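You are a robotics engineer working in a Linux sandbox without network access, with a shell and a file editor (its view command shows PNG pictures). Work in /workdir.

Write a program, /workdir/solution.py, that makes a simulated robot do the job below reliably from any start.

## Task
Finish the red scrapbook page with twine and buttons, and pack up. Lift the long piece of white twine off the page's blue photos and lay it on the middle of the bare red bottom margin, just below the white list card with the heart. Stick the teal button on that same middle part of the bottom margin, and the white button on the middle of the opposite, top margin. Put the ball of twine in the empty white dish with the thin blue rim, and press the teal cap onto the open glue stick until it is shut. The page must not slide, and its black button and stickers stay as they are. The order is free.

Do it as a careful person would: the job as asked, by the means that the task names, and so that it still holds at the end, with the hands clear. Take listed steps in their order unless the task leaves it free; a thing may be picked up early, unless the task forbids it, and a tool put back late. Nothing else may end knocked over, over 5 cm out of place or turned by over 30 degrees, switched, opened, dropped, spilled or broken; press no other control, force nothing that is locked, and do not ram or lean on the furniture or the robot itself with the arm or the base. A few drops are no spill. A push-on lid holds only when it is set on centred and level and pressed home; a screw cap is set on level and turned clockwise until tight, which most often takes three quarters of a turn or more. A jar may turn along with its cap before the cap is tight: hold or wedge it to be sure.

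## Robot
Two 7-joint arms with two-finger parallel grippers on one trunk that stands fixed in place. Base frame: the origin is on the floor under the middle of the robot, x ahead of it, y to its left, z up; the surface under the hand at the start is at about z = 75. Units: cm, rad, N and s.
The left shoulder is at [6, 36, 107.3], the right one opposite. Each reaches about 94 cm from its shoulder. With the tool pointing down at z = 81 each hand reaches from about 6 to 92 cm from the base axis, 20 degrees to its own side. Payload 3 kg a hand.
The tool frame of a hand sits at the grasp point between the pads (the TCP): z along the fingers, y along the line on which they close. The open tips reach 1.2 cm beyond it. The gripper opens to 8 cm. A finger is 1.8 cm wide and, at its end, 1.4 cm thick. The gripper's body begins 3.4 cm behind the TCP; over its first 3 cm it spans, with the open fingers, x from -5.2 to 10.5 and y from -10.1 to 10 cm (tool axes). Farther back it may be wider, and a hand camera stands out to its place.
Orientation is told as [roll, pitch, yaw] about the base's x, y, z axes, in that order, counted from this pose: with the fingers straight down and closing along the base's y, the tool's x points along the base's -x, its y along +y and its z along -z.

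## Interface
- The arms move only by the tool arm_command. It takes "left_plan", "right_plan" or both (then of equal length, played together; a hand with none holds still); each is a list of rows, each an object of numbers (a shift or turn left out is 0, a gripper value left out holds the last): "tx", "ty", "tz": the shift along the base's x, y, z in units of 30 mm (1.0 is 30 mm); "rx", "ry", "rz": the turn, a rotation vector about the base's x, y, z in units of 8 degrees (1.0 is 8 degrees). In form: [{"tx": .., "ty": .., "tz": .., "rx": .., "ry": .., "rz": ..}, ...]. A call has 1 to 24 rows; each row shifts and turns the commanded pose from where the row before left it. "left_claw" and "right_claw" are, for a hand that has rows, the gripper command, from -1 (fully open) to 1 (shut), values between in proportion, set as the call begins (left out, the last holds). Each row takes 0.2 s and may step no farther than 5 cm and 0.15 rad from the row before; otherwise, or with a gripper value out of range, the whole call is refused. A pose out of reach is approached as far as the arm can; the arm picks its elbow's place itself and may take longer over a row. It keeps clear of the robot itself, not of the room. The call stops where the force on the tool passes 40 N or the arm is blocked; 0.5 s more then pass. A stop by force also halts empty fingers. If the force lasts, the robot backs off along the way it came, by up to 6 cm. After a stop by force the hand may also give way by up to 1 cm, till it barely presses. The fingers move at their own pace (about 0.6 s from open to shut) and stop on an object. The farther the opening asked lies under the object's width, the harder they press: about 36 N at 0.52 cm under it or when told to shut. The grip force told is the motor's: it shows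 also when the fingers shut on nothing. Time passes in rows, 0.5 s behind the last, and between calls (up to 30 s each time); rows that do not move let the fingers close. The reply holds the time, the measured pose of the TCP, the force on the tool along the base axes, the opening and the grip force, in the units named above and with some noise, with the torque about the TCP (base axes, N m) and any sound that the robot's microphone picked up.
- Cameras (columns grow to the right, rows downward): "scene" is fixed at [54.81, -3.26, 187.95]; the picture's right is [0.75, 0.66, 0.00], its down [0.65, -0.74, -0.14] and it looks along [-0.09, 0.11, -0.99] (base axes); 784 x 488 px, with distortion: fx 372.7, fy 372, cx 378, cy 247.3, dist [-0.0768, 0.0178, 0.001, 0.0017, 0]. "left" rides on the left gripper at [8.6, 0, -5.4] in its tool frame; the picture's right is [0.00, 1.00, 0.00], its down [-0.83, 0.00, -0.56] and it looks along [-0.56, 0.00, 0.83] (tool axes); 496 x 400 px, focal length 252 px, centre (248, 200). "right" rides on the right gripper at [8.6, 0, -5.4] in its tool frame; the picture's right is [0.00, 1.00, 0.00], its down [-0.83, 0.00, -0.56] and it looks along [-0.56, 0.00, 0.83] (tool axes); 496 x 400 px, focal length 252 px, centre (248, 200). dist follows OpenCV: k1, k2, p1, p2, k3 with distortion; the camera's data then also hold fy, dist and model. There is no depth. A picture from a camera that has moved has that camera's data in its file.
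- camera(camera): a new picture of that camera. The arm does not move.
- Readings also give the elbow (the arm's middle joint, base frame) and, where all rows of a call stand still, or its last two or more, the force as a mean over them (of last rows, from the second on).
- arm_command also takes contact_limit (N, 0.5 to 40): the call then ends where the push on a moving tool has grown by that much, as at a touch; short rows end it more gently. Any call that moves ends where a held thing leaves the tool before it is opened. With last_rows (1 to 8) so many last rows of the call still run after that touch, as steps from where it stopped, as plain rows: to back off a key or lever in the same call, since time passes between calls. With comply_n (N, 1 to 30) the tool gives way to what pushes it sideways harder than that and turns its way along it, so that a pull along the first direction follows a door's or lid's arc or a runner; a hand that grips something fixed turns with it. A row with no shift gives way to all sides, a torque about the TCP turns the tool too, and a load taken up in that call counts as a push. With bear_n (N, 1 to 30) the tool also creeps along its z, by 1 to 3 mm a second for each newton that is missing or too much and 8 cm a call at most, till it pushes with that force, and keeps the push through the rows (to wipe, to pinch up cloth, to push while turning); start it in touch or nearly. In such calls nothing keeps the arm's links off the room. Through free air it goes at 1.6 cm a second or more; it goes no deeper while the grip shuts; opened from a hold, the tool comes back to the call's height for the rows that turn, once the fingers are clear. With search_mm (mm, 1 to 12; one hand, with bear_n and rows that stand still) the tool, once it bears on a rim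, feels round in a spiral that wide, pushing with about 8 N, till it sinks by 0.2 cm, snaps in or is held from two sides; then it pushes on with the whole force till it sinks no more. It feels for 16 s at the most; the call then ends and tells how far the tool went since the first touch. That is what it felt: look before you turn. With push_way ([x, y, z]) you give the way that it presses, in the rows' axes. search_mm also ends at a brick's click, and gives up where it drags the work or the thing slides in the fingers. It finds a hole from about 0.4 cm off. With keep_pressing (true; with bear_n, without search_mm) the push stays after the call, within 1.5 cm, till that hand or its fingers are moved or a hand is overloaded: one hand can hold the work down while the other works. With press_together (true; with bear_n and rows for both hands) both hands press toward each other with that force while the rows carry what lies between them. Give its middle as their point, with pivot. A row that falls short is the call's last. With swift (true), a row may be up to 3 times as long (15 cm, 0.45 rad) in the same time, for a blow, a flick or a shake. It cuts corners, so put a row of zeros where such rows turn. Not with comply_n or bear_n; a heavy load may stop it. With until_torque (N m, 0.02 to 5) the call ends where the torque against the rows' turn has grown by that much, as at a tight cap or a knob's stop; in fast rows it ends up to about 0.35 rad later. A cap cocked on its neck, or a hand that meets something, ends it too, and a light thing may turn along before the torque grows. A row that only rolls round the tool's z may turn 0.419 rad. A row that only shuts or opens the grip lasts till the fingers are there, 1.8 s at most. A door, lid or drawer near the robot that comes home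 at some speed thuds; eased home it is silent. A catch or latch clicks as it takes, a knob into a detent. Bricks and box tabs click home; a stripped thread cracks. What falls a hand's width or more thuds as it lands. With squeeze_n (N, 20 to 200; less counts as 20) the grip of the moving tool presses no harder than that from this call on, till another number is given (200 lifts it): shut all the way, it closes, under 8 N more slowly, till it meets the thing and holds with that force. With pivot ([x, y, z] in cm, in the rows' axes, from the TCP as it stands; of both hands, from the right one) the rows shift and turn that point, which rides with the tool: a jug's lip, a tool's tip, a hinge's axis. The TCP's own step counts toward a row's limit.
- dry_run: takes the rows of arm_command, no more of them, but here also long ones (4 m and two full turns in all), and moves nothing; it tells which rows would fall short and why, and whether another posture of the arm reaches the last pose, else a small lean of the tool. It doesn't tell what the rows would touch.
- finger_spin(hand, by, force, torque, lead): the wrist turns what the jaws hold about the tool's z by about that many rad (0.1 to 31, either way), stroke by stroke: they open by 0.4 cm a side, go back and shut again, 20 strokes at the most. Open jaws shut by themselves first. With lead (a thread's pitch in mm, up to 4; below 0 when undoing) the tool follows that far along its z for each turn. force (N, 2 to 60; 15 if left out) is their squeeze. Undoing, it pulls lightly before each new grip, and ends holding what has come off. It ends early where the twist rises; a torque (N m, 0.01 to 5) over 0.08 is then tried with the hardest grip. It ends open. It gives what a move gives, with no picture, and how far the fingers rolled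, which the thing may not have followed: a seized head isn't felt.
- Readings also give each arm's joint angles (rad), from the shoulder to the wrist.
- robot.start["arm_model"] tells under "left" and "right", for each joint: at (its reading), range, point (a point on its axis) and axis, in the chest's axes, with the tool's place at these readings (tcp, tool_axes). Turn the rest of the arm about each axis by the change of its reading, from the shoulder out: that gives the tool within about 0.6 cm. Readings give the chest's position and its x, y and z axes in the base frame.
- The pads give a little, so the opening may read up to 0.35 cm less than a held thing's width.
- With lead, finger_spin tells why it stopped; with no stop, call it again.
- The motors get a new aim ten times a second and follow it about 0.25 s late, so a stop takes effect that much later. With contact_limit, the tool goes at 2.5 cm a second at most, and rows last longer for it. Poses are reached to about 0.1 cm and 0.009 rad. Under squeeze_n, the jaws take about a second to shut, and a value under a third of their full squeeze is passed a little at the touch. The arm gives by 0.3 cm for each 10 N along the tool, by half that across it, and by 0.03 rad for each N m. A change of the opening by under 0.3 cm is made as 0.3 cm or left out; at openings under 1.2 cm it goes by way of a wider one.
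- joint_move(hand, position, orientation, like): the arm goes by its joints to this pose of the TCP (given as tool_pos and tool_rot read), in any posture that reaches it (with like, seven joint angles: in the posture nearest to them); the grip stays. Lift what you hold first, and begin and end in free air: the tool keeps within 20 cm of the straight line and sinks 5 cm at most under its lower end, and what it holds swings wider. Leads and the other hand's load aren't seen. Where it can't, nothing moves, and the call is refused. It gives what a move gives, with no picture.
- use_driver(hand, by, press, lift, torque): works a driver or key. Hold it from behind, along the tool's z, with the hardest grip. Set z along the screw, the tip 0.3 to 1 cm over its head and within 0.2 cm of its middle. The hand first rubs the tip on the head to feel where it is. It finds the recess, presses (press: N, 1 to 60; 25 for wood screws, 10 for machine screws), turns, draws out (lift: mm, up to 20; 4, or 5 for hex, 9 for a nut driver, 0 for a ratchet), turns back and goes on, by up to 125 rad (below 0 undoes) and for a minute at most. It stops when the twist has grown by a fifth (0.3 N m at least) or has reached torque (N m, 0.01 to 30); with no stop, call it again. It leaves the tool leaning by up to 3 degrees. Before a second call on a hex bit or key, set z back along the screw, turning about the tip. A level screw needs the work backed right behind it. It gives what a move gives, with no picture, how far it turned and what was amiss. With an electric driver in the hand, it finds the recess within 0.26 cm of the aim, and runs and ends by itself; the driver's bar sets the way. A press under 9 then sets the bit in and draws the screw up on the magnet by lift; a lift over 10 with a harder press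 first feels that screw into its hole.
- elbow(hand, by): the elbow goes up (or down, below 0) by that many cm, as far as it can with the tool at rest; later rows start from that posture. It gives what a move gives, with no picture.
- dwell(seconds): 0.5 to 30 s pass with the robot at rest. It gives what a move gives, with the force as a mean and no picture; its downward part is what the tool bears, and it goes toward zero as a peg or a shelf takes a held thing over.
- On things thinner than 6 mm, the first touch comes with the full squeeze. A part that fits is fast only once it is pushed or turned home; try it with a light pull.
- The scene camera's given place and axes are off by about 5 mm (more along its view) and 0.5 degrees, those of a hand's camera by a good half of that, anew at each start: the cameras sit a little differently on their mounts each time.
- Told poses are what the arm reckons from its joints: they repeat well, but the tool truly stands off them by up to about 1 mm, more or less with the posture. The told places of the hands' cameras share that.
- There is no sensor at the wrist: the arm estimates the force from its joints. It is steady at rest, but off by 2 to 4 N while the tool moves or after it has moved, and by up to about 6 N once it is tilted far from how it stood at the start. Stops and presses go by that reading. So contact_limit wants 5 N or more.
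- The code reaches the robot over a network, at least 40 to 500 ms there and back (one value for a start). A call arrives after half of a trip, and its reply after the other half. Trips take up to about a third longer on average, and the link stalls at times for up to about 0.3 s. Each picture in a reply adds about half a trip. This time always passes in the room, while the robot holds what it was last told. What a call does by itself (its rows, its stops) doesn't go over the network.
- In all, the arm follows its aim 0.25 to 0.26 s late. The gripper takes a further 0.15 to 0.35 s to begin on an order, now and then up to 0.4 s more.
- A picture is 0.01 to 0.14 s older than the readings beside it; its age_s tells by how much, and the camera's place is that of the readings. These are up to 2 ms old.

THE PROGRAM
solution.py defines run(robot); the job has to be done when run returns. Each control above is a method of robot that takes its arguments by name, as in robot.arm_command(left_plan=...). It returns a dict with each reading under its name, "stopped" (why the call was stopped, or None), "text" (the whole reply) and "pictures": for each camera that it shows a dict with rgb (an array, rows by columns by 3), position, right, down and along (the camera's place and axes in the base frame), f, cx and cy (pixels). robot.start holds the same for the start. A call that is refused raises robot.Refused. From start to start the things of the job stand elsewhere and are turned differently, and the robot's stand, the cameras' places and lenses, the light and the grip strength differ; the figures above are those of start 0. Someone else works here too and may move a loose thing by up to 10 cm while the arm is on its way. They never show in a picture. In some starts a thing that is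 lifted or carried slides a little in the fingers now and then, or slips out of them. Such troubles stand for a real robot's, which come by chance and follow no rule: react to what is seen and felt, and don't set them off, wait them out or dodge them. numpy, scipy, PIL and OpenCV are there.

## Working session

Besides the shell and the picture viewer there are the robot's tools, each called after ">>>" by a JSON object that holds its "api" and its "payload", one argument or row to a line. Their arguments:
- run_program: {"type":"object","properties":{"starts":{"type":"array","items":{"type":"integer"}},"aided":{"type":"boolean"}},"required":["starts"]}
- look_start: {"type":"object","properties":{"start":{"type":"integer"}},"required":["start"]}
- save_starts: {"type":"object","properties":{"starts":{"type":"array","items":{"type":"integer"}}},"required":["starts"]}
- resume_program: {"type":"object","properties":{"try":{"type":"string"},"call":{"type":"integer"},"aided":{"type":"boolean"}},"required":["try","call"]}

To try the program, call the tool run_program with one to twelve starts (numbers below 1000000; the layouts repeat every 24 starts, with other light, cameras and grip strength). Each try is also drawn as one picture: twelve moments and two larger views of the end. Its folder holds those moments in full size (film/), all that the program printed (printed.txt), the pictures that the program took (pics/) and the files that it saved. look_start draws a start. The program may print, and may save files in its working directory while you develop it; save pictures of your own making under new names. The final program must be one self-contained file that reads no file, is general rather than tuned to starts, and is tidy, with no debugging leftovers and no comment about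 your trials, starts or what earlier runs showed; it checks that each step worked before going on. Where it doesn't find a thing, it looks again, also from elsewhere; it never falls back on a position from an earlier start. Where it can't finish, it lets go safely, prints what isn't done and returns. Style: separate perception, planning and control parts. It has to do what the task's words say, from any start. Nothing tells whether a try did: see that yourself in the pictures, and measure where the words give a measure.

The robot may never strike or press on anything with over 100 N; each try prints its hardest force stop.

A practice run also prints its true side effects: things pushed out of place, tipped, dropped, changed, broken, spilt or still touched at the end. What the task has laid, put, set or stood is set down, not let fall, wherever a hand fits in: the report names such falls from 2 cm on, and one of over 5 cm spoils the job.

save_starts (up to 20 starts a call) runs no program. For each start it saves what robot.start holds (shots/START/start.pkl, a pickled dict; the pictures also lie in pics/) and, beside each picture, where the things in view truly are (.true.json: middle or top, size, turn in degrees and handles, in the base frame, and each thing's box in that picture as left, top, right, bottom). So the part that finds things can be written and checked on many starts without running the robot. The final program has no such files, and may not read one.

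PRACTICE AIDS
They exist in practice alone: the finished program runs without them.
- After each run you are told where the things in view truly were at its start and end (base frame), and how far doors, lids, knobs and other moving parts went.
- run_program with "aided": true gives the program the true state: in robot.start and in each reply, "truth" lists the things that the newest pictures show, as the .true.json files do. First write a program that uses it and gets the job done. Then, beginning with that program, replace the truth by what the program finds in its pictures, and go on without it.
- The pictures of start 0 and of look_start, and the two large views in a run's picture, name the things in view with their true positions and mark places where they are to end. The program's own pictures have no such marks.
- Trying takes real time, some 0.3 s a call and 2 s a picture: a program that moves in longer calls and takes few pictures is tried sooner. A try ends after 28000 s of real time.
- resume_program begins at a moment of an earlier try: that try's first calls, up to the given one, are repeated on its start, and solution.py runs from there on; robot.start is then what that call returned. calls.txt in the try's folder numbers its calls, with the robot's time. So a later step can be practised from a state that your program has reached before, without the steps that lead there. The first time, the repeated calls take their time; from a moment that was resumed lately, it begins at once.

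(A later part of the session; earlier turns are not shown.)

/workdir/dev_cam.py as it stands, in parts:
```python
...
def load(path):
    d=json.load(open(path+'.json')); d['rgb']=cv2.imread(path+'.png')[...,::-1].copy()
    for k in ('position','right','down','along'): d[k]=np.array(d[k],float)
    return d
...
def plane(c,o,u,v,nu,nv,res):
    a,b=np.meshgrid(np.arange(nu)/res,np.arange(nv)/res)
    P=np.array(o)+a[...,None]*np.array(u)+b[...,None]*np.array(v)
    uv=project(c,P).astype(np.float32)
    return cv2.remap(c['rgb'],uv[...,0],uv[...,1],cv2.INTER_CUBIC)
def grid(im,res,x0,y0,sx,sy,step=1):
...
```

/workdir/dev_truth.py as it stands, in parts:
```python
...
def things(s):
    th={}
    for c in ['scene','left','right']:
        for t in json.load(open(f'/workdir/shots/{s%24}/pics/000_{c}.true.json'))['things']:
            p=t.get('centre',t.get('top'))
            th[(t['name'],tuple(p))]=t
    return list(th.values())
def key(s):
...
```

```bash
cd /workdir && cat dev_ctl.py && cat dev_truth.py && cat dev_margin.py && ls runs | tail -30 && ls runs/015_start4 runs/015_start4/pics && cat runs/015_start4/printed.txt | head -30
```

```text
import json, numpy as np
from scipy.spatial.transform import Rotation
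np.set_printoptions(precision=2,suppress=True,linewidth=200)
def orientation(yaw,tilt): return Rotation.from_euler('yz',[tilt,yaw])
class Arm:
    def __init__(s,robot,side):
        s.robot=robot; s.side=side; s.sign=1 if side=='left' else -1
        s.shoulder=np.array([6,36*s.sign,107.3]); s.reply=robot.start; s.yaw=0.0; s.sync()
    def read(s,k): return np.array(s.reply[s.side+'_'+k],float)
    def sync(s):
        s.pos=s.read('tool_pos'); s.rot=Rotation.from_euler('xyz',s.read('tool_rot'))
        m=s.rot.as_matrix(); yaw=np.arctan2(-m[0,1],m[1,1]); s.yaw+=(yaw-s.yaw+np.pi)%(2*np.pi)-np.pi
        s.tilt=np.arctan2(-m[2,0],m[2,2])
    def azimuth(s,p): return np.arctan2(p[1]-s.shoulder[1],p[0]-s.shoulder[0])
    def rows(s,pos,yaw,tilt,step=4.5,turn=0.14):
        d=np.array(pos,float)-s.pos
        n=int(max(1,np.ceil(np.linalg.norm(d)/step),np.ceil(np.hypot(yaw-s.yaw,tilt-s.tilt)/turn)))
        out=[]; last=s.rot
        for k in range(1,n+1):
            R=orientation(s.yaw+(yaw-s.yaw)*k/n,s.tilt+(tilt-s.tilt)*k/n)
            w=np.degrees((R*last.inv()).as_rotvec())/8; last=R
            out.append(dict(zip(('tx','ty','tz','rx','ry','rz'),map(float,[*(d/n/3),*w]))))
        return out
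    def move(s,pos,yaw=None,tilt=None,step=4.5,**kw):
        yaw=s.yaw if yaw is None else yaw; tilt=s.tilt if tilt is None else tilt
        rows=s.rows(pos,yaw,tilt,step)
        for i in range(0,len(rows),24):
            s.reply=s.robot.arm_command(**{s.side+'_plan':rows[i:i+24]},**kw)
            if s.reply['stopped']: break
        s.pos=np.array(pos,float); s.yaw=yaw; s.tilt=tilt; s.rot=orientation(yaw,tilt)
        err=s.read('tool_pos')-s.pos; rerr=(Rotation.from_euler('xyz',s.read('tool_rot'))*s.rot.inv()).magnitude()
        if s.reply['stopped'] or np.linalg.norm(err)>0.3 or rerr>0.03:
            print('  off',s.side,np.array(pos),'%.2f %.2f'%(yaw,tilt),'err',err,'%.3f'%rerr,s.reply['stopped']); s.sync()
        return s.reply['stopped']
    def grip(s,width,**kw):
        s.reply=s.robot.arm_command(**{s.side+'_plan':[{}],s.side+'_claw':float(1-width/4)},**kw)
        return float(s.read('grip_width'))
class Rec:
    def __init__(s,robot):
        s.robot=robot; s.log=[]; s.truth={}
        s.note(robot.start.get('truth',[]))
    def note(s,truth):
        for t in truth:
            n=t['name']; p=np.array(t.get('centre',t.get('top')),float)
            if n=='self-adhesive button':
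                if t['size'][0]==2.3 and t['size'][2]!=0.5: s.truth['teal']=p
                if t['size'][0]==3.0: s.truth['white']=p
            for a,b in (('ball of twine','ball'),('bead dish','dish'),('glue stick','stick'),('glue stick cap','cap'),('page bottom margin','bm'),('page top margin','tm'),('long piece of twine','twine')):
                if n==a: s.truth[b]=p
    def cam(s,arm,tag):
        r=s.robot.camera(camera=arm.side); s.note(r.get('truth',[]))
        s.log.append(dict(tag=tag,side=arm.side,tcp=list(arm.read('tool_pos')),rot=list(arm.read('tool_rot')),width=float(arm.read('grip_width')),truth=r.get('truth',[]),key={k:list(v) for k,v in s.truth.items()}))
        json.dump(s.log,open('log.json','w'))
        return r['pictures'][arm.side]
import json,numpy as np
def things(s):
    th={}
    for c in ['scene','left','right']:
        for t in json.load(open(f'/workdir/shots/{s%24}/pics/000_{c}.true.json'))['things']:
            p=t.get('centre',t.get('top'))
            th[(t['name'],tuple(p))]=t
    return list(th.values())
def key(s):
    o={}
    for t in things(s):
        n=t['name']; p=np.array(t.get('centre',t.get('top')))
        if n=='self-adhesive button':
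            if t['size'][0]==2.3 and p[2]<75.4: o['teal']=p
            if t['size'][0]==3.0: o['white']=p
        for a,b in (('ball of twine','ball'),('bead dish','dish'),('glue stick','stick'),('glue stick cap','cap'),('page bottom margin','bm'),('page top margin','tm'),('long piece of twine','twine')):
            if n==a: o[b]=p
        if n=='page bottom margin': o['yaw']=t['yaw']
    return o
if __name__=='__main__':
    import pickle
    for s in range(24):
        o=key(s); st=pickle.load(open(f'shots/{s}/start.pkl','rb'))
        print(s,' '.join('%s(%.0f,%.0f)'%(k,*o[k][:2]) if k in o else k+'?' for k in ('bm','teal','white','ball','dish','stick','cap')),o.get('yaw'),'L',np.round(st['left_tool_pos']).astype(int),'R',np.round(st['right_tool_pos']).astype(int))
import sys,glob,os,re
from dev_cam import *
ims=[]
for d in sys.argv[1:]:
    f=sorted(glob.glob(d+'/pics/*right.png'))[-1][:-4]
    c=load(f); res=26
    l=np.array([0.087,0.996,0]);u=np.array([0.996,-0.087,0]);o=np.array([56.8,5.4,75.1])
    im=plane(c,o+l*9+u*4.5,-l,-u,18*res,9*res,res)
    cv2.rectangle(im,(int(3.5*res),int(2.3*res)),(int(14.5*res),int(6.7*res)),(0,255,0),1)
    t=open(d+'/printed.txt').read().split('\n')[0]
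    cv2.putText(im,os.path.basename(d)+t[7:],(3,225),0,0.5,(0,0,255),1)
    ims.append(im)
while len(ims)%3: ims.append(ims[0]*0)
cv2.imwrite('view/a.png',np.vstack([np.hstack(ims[i:i+3]) for i in range(0,len(ims),3)])[...,::-1])
012_start5
012_start6
012_start7
012_start9
013_start24
013_start25
014_start26
014_start27
014_start28
014_start29
014_start30
014_start31
014_start32
014_start33
014_start34
014_start35
014_start36
014_start37
015_start0
015_start10
015_start14
015_start15
015_start18
015_start2
015_start3
015_start4
015_start5
015_start6
015_start7
015_start9
runs/015_start4:
calls.txt
film
film.png
pics
printed.txt
solution.py

runs/015_start4/pics:
000_left.json
000_left.png
000_right.json
000_right.png
000_scene.json
000_scene.png
003_right.json
003_right.png
006_right.json
006_right.png
009_right.json
009_right.png
011_right.json
011_right.png
014_right.json
014_right.png
Traceback (most recent call last):
  File "/workdir/dev_x1.py", line 32, in run
    a.move(lay,pace=1.5,rest=2); a.look(); end=lay.over(page.place(BOTTOM_MARGIN.middle+[0,sg*2.2]))
    ~~~~~~^^^^^^^^^^^^^^^^^^^^^
  File "/workdir/built.py", line 680, in move
    raise Trouble(f"the {self.side} hand did not get to {np.round(poses[-1].xyz, 1)}: {stopped}")
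built.Trouble: the right hand did not get to [57.4 11.5 89. ]: None
```

View /workdir/start0/pics/000_scene.png

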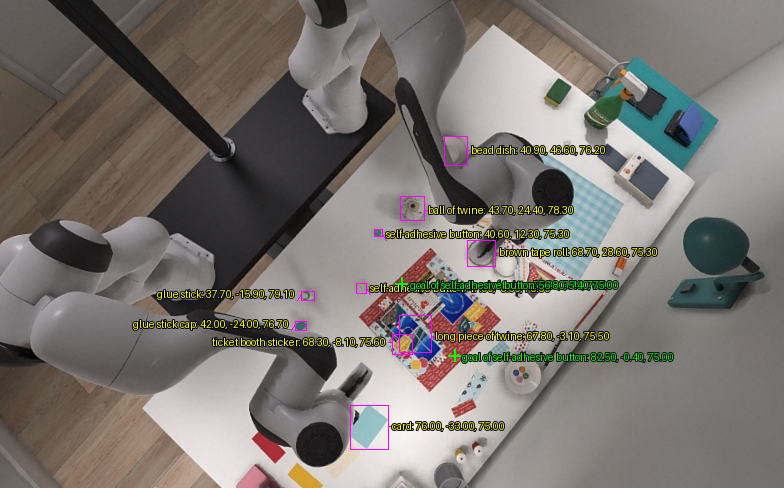

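```bash
cd /workdir && cat runs/015_start4/calls.txt | cut -c1-260 && python dev_truth.py
```

```text
1 2.3 s arm_command
2 4.4 s arm_command
3 4.8 s camera
4 7.1 s arm_command
5 7.5 s camera
6 13.5 s arm_command
7 13.8 s camera
8 16.4 s arm_command
9 16.8 s camera
10 20.6 s arm_command
11 20.9 s camera
12 27.0 s arm_command
13 28.1 s arm_command
14 29.8 s arm_command
15 31.6 s arm_command
16 34.4 s arm_command
17 35.9 s arm_command
18 39.3 s arm_command
19 45.0 s arm_command
20 50.8 s arm_command
21 55.3 s arm_command
22 56.4 s arm_command
23 57.5 s arm_command
0 bm(57,5) teal(41,12) white(48,-4) ball(44,24) dish(41,47) stick(38,-16) cap(42,-24) -95.0 L [ 64  26 107] R [ 62 -25 102]
1 bm(62,-10) teal(40,-2) white(52,-29) ball(48,20) dish(44,43) stick(38,-35) cap? -95.0 L [ 67  14 105] R [ 49 -31 108]
2 bm(57,6) teal(31,20) white(44,-2) ball(28,33) dish(42,24) stick(31,-17) cap? -95.0 L [ 53  26 105] R [ 67 -18 102]
3 bm(57,5) teal(40,8) white(45,6) ball(41,29) dish(27,17) stick(45,-15) cap(42,-24) -95.0 L [ 62  24 109] R [ 48 -22 104]
4 bm(57,6) teal(36,11) white(48,-5) ball(35,24) dish(44,51) stick(34,-19) cap? -95.0 L [ 56  25 104] R [ 53 -17 111]
5 bm(57,5) teal(34,17) white(48,-20) ball(27,5) dish(39,46) stick(34,-17) cap? -95.0 L [ 62  25 105] R [ 54 -23 111]
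6 bm(57,5) teal(41,10) white(46,4) ball(46,38) dish(34,54) stick(36,-16) cap(42,-24) -95.0 L [ 63  29 110] R [ 64 -21 103]
7 bm(57,5) teal(26,-0) white(43,-3) ball(31,9) dish(34,41) stick(45,-15) cap(42,-24) -95.0 L [ 57  20 110] R [ 53 -19 106]
8 bm(62,5) teal(44,4) white(50,-4) ball(36,17) dish(40,49) stick(42,-18) cap(47,-24) -95.0 L [ 61  20 106] R [ 56 -20 105]
9 bm(57,5) teal(27,9) white(42,-7) ball(41,37) dish(28,29) stick(29,-22) cap? -95.0 L [ 58  31 103] R [ 65 -25 105]
10 bm(57,5) teal(33,8) white(42,6) ball(27,26) dish(44,44) stick(38,-20) cap(42,-24) -95.0 L [ 63  30 103] R [ 47 -22 105]
11 bm(57,-4) teal(34,1) white(39,-18) ball(43,6) dish(33,35) stick(34,-29) cap(42,-34) -95.0 L [ 50  13 111] R [ 48 -30 102]
12 bm(57,10) teal(28,13) white(46,8) ball(37,12) dish(38,47) stick(36,-15) cap? -95.0 L [ 53  30 102] R [ 62 -19 101]
13 bm(62,0) teal(44,8) white(46,-19) ball(38,-5) dish(40,41) stick(36,-24) cap(47,-29) -95.0 L [ 63  18 109] R [ 53 -24 104]
14 bm(57,5) teal(25,3) white(27,-17) ball(37,19) dish(44,52) stick(38,-18) cap? -95.0 L [ 61  23 104] R [ 57 -26 106]
15 bm(57,5) teal(37,10) white(44,-3) ball(28,7) dish(38,44) stick(34,-17) cap(42,-24) -95.0 L [ 56  20 104] R [ 47 -22 106]
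16 bm(57,10) teal(34,12) white(45,1) ball(38,32) dish(30,48) stick(33,-18) cap? -95.0 L [ 51  32 108] R [ 66 -12 106]
17 bm(57,10) teal(33,12) white(44,-8) ball(41,16) dish(35,57) stick(35,-17) cap(42,-19) -95.0 L [ 52  23 108] R [ 60 -14 101]
18 bm(57,6) teal(45,12) white(47,-1) ball(28,4) dish(43,49) stick(26,-20) cap? -95.0 L [ 56  26 108] R [ 56 -27 111]
19 bm(57,10) teal(25,2) white(47,-12) ball(40,21) dish(35,58) stick(33,-13) cap? -95.0 L [ 48  22 110] R [ 68 -15 109]
20 bm(57,0) teal(28,6) white(38,-3) ball(28,20) dish(44,29) stick(31,-25) cap? -95.0 L [ 50  17 101] R [ 52 -23 109]
21 bm(57,0) teal(28,6) white(34,-15) ball(30,29) dish(35,46) stick(29,-25) cap? -95.0 L [ 50  19 104] R [ 55 -31 109]
22 bm(57,5) teal(25,4) white(31,0) ball(43,29) dish(28,20) stick(28,-21) cap? -95.0 L [ 56  17 101] R [ 61 -26 107]
23 bm(57,5) teal(26,-9) white(45,-15) ball(35,16) dish(38,48) stick(39,-18) cap(42,-24) -95.0 L [ 51  24 107] R [ 48 -27 109]
```

```bash
cd /workdir && ls runs/015_start4/film && python -c "
import cv2,numpy as np,glob
fs=sorted(glob.glob('runs/015_start4/film/*'))
print(len(fs), cv2.imread(fs[0]).shape)
a=cv2.imread('runs/015_start4/pics/009_right.png');b=cv2.imread('runs/015_start4/pics/011_right.png');c=cv2.imread('runs/015_start4/pics/014_right.png')
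cv2.imwrite('view/a.png',np.hstack([b,c]))
"; cat dev_cam.py | head -40
```

```text
00_0s.png
01_7s.png
02_14s.png
03_14s.png
04_21s.png
05_27s.png
06_34s.png
07_45s.png
08_51s.png
09_51s.png
10_56s.png
11_58s.png
12 (400, 640, 3)
import json,cv2,numpy as np
def load(path):
    d=json.load(open(path+'.json')); d['rgb']=cv2.imread(path+'.png')[...,::-1].copy()
    for k in ('position','right','down','along'): d[k]=np.array(d[k],float)
    return d
def project(c,P):
    Q=np.asarray(P,float)-c['position']
    x=Q@c['right'];y=Q@c['down'];z=Q@c['along']
    x=x/z;y=y/z
    if 'dist' in c:
        k1,k2,p1,p2,k3=c['dist']; r2=x*x+y*y; g=1+k1*r2+k2*r2*r2+k3*r2**3
        x,y=x*g+2*p1*x*y+p2*(r2+2*x*x),y*g+p1*(r2+2*y*y)+2*p2*x*y
    return np.stack([c['f']*x+c['cx'],c.get('fy',c['f'])*y+c['cy']],-1)
def plane(c,o,u,v,nu,nv,res):
    a,b=np.meshgrid(np.arange(nu)/res,np.arange(nv)/res)
    P=np.array(o)+a[...,None]*np.array(u)+b[...,None]*np.array(v)
    uv=project(c,P).astype(np.float32)
    return cv2.remap(c['rgb'],uv[...,0],uv[...,1],cv2.INTER_CUBIC)
def grid(im,res,x0,y0,sx,sy,step=1):
    im=im.copy(); ov=im.copy()
    for i in range(0,int(im.shape[1]/res)+1,step):
        cv2.line(ov,(int(i*res),0),(int(i*res),im.shape[0]),(0,255,0),1)
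    for i in range(0,int(im.shape[0]/res)+1,step):
        cv2.line(ov,(0,int(i*res)),(im.shape[1],int(i*res)),(0,255,0),1)
    im=cv2.addWeighted(im,.75,ov,.25,0)
    for i in range(0,int(im.shape[1]/res)+1,max(2,step)): cv2.putText(im,'%g'%(x0+sx*i),(int(i*res)+2,12),0,0.4,(255,255,0),1)
    for i in range(0,int(im.shape[0]/res)+1,max(2,step)): cv2.putText(im,'%g'%(y0+sy*i),(2,int(i*res)-2),0,0.4,(255,255,0),1)
    return im
```

View /workdir/view/a.png

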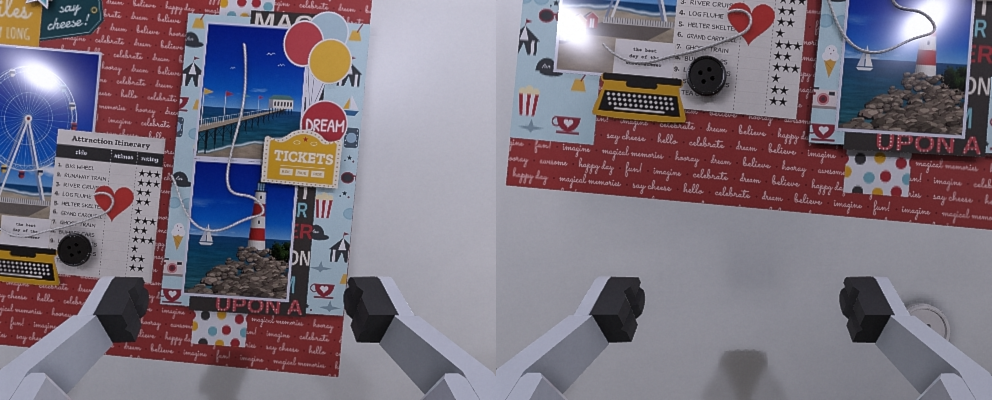

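```bash
cd /workdir && python -c "
import cv2,numpy as np,glob
fs=sorted(glob.glob('runs/015_start4/film/*'))
ims=[cv2.imread(f) for f in fs[5:9]]
cv2.imwrite('view/a.png',np.vstack([np.hstack(ims[:2]),np.hstack(ims[2:])]))
"
```

```text
(no output)
```

View /workdir/view/a.png

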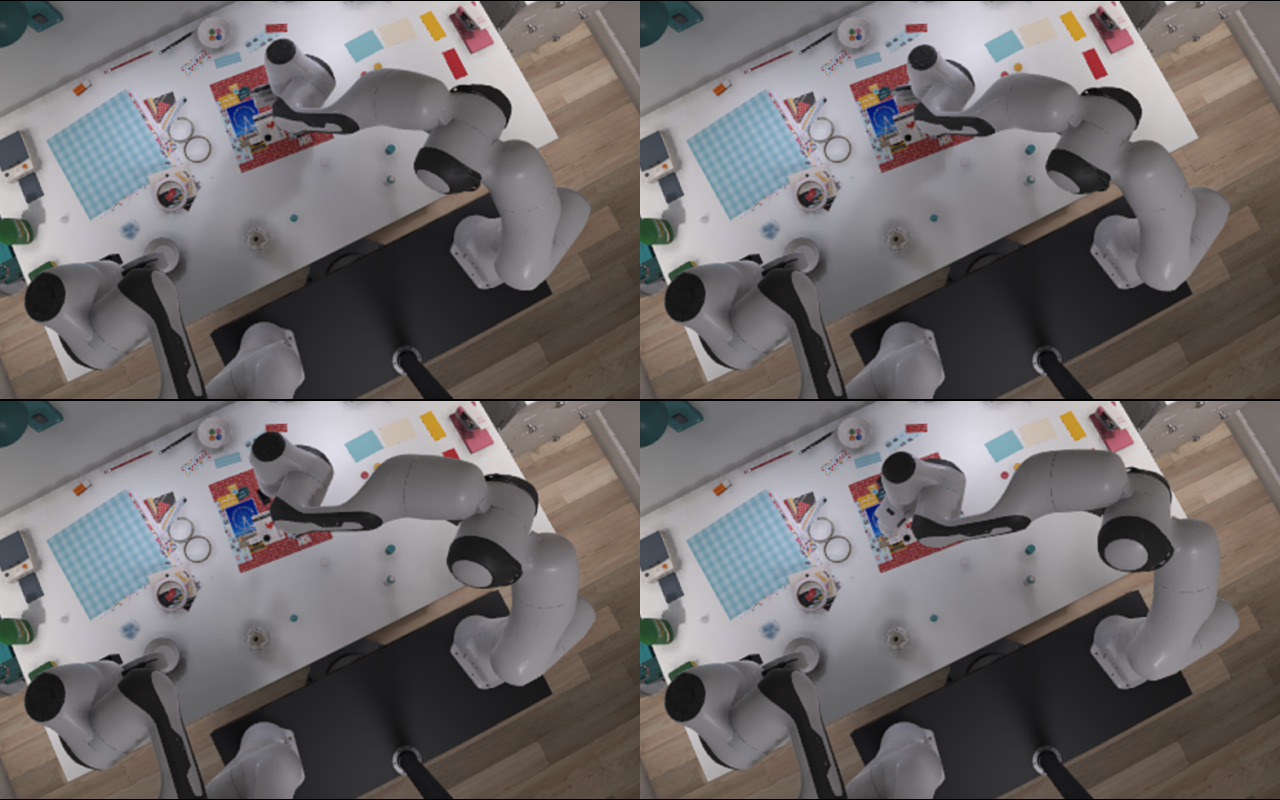

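```bash
cd /workdir && python -c "
from dev_truth import *
import collections
agg=collections.defaultdict(list)
for s in range(24):
    o=key(s); d=o['bm'][:2]-np.array([56.8,5.4])
    for t in things(s):
        p=np.array(t.get('centre',t.get('top')))
        agg[(t['name'],tuple(t.get('size',())))].append(np.r_[p[:2]-d,p[2]])
for k,v in sorted(agg.items()):
    v=np.array(v)
    if len(k[1])==3 and (k[1][2]>1.0 or 'button' in k[0]): print(k,len(v),np.round(v.min(0),1),np.round(v.max(0),1))
"; python -c "
import pickle
st=pickle.load(open('/workdir/shots/0/start.pkl','rb'))
import json
print(json.dumps(st['arm_model']['right'])[:1500])"
```

```text
('ball of twine', (7.2, 7.2, 6.6)) 24 [26.8 -0.5 78.3] [46.2 38.4 78.3]
('bead dish', (11.0, 11.0, 2.4)) 24 [26.7 16.8 76.2] [44.1 57.8 76.2]
('glue stick', (2.5, 2.5, 8.2)) 24 [ 25.9 -23.3  79.1] [ 45.4 -14.7  79.1]
('glue stick cap', (2.5, 2.5, 3.5)) 11 [ 42.  -24.1  76.7] [ 42.  -24.   76.7]
('self-adhesive button', (2.3, 2.3, 0.5)) 7 [62.1  7.4 75.4] [62.1  7.5 75.4]
('self-adhesive button', (2.3, 2.3, 0.6)) 24 [24.7 -8.6 75.3] [45.  19.8 75.3]
('self-adhesive button', (2.5, 2.5, 0.6)) 14 [ 67.  -28.6  75.3] [ 67.  -28.5  75.3]
('self-adhesive button', (2.8, 2.8, 0.6)) 9 [ 67.5 -33.6  75.3] [ 67.5 -33.5  75.3]
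('self-adhesive button', (3.0, 3.0, 0.6)) 24 [ 26.9 -20.2  75.3] [47.9  5.8 75.3]
{"at": [0.1035, 0.11781, 0.08447, 2.06769, -0.01134, 0.95627, 0.1953], "range": [[-2.86234, 2.86234], [-1.72788, 1.72788], [-2.86234, 2.86234], [0.10472, 3.03687], [-2.86234, 2.86234], [-0.57596, 3.12414], [-3.64774, 2.07694]], "point": [[6.0, -36.0, 0.0], [6.0, -36.0, 0.0], [9.7, -35.62, 31.38], [17.74, -34.08, 30.41], [53.22, -27.2, 15.02], [53.22, -27.2, 15.02], [61.85, -25.49, 4.33]], "axis": [[0.0, 0.0, 1.0], [-0.1033, 0.9947, 0.0], [0.117, 0.0121, 0.9931], [-0.1863, 0.9824, 0.0099], [0.8018, 0.1579, -0.5764], [-0.1927, 0.9813, 0.0007], [0.0001, 0.0008, -1.0]], "slides": [false, false, false, false, false, false, false], "tcp": [61.85, -25.49, -5.67], "tool_axes": [[-1.0, 0.0014, -0.0001], [0.0014, 1.0, 0.0008], [0.0001, 0.0008, -1.0]]}
```

```bash
cd /workdir && python -c "
from dev_truth import *
import collections
agg=collections.defaultdict(list)
for s in range(24):
    o=key(s); d=o['bm'][:2]-np.array([56.8,5.4])
    for t in things(s):
        p=np.array(t.get('centre',t.get('top')))
        agg[(t['name'],tuple(t.get('size',())))].append(np.r_[p[:2]-d,p[2]])
for k,v in sorted(agg.items()):
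    v=np.array(v)
    print(k,len(v),np.round(v.mean(0),1),np.round(np.ptp(v,axis=0),1)[:2])
"; ls data/014_start26/pics | head -20; python - <<'E'
import cv2,numpy as np,json,sys
sys.path.insert(0,'/workdir')
from dev_cam import *
c=load('/workdir/shots/0/pics/000_scene')
im=plane(c,(115,85,75),(0,-1,0),(-1,0,0),170*7,105*7,7)
cv2.imwrite('/workdir/view/a.png',grid(im,7,85,115,-1,-1,10)[...,::-1])
E
```

```text
('ball of twine', (7.2, 7.2, 6.6)) 24 [35.6 20.4 78.3] [19.4 38.9]
('bead dish', (11.0, 11.0, 2.4)) 24 [36.6 43.2 76.2] [17.4 41. ]
('black paper offcut', ()) 9 [56.6 38.5 75. ] [0.  0.1]
('brown tape roll', (8.5, 8.4, 0.6)) 16 [68.7 28.6 75.3] [0.  0.1]
('card', (10.5, 7.4, 0.0)) 5 [ 76. -33.  75.] [0.  0.1]
('film strip paper', ()) 21 [59.3 33.9 75. ] [0. 0.]
('glue stick', (2.5, 2.5, 8.2)) 24 [ 34.4 -18.7  79.1] [19.5  8.6]
('glue stick cap', (2.5, 2.5, 3.5)) 11 [ 42.  -24.   76.7] [0.  0.1]
('heart sticker', (2.7, 2.5, 0.0)) 2 [65.3  5.  75.2] [0.  0.1]
('long piece of twine', ()) 24 [67.8 -3.1 75.5] [0. 0.]
('page bottom margin', (11.0, 4.4)) 24 [56.8  5.4 75. ] [0. 0.]
('page top margin', (12.0, 3.2)) 24 [82.5 -0.4 75. ] [0.  0.1]
('paper camera', ()) 19 [59.3 36.2 75.2] [0.  0.1]
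('paper clock face', ()) 8 [59.5 36.6 75.1] [0.  0.1]
('paper film frame', ()) 17 [63.2 35.6 75.3] [0.  0.1]
('paper label', ()) 2 [56.9 40.8 75.2] [0.  0.1]
('paper pennant', ()) 17 [59.6 36.7 75.2] [0.  0.1]
('paper word strip', ()) 1 [56.  41.3 75.1] [0. 0.]
('right wall lamp head', ()) 1 [ 96.7 -36.  122.3] [0. 0.]
('round paper tag', ()) 8 [62.7 37.8 75.3] [0.  0.1]
('scrapbook page', (30.5, 30.5, 0.5)) 6 [69.6  3.  75.2] [0.  0.1]
('self-adhesive button', (2.3, 2.3, 0.5)) 7 [62.1  7.5 75.4] [0.  0.1]
('self-adhesive button', (2.3, 2.3, 0.6)) 24 [33.1  8.2 75.3] [20.3 28.4]
('self-adhesive button', (2.5, 2.5, 0.6)) 14 [ 67.  -28.5  75.3] [0.  0.1]
('self-adhesive button', (2.8, 2.8, 0.6)) 9 [ 67.5 -33.5  75.3] [0.  0.1]
('self-adhesive button', (3.0, 3.0, 0.6)) 24 [42.7 -5.8 75.3] [21. 26.]
('short piece of twine', ()) 6 [64.1  8.7 75.3] [0. 0.]
('small paper flag', ()) 2 [57.4 39.2 75.2] [0.  0.1]
('spare zip pull', (2.3, 1.0, 0.5)) 2 [68.9 38.4 75.5] [0.  0.1]
('ticket booth sticker', (5.5, 4.0, 0.2)) 9 [68.3 -8.1 75.6] [0.  0.1]
000_left.json
000_left.png
000_right.json
000_right.png
000_scene.json
000_scene.png
003_left.json
003_left.png
006_left.json
006_left.png
008_left.json
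008_left.png
011_left.json
011_left.png
013_left.json
013_left.png
016_left.json
016_left.png
018_left.json
018_left.png
```

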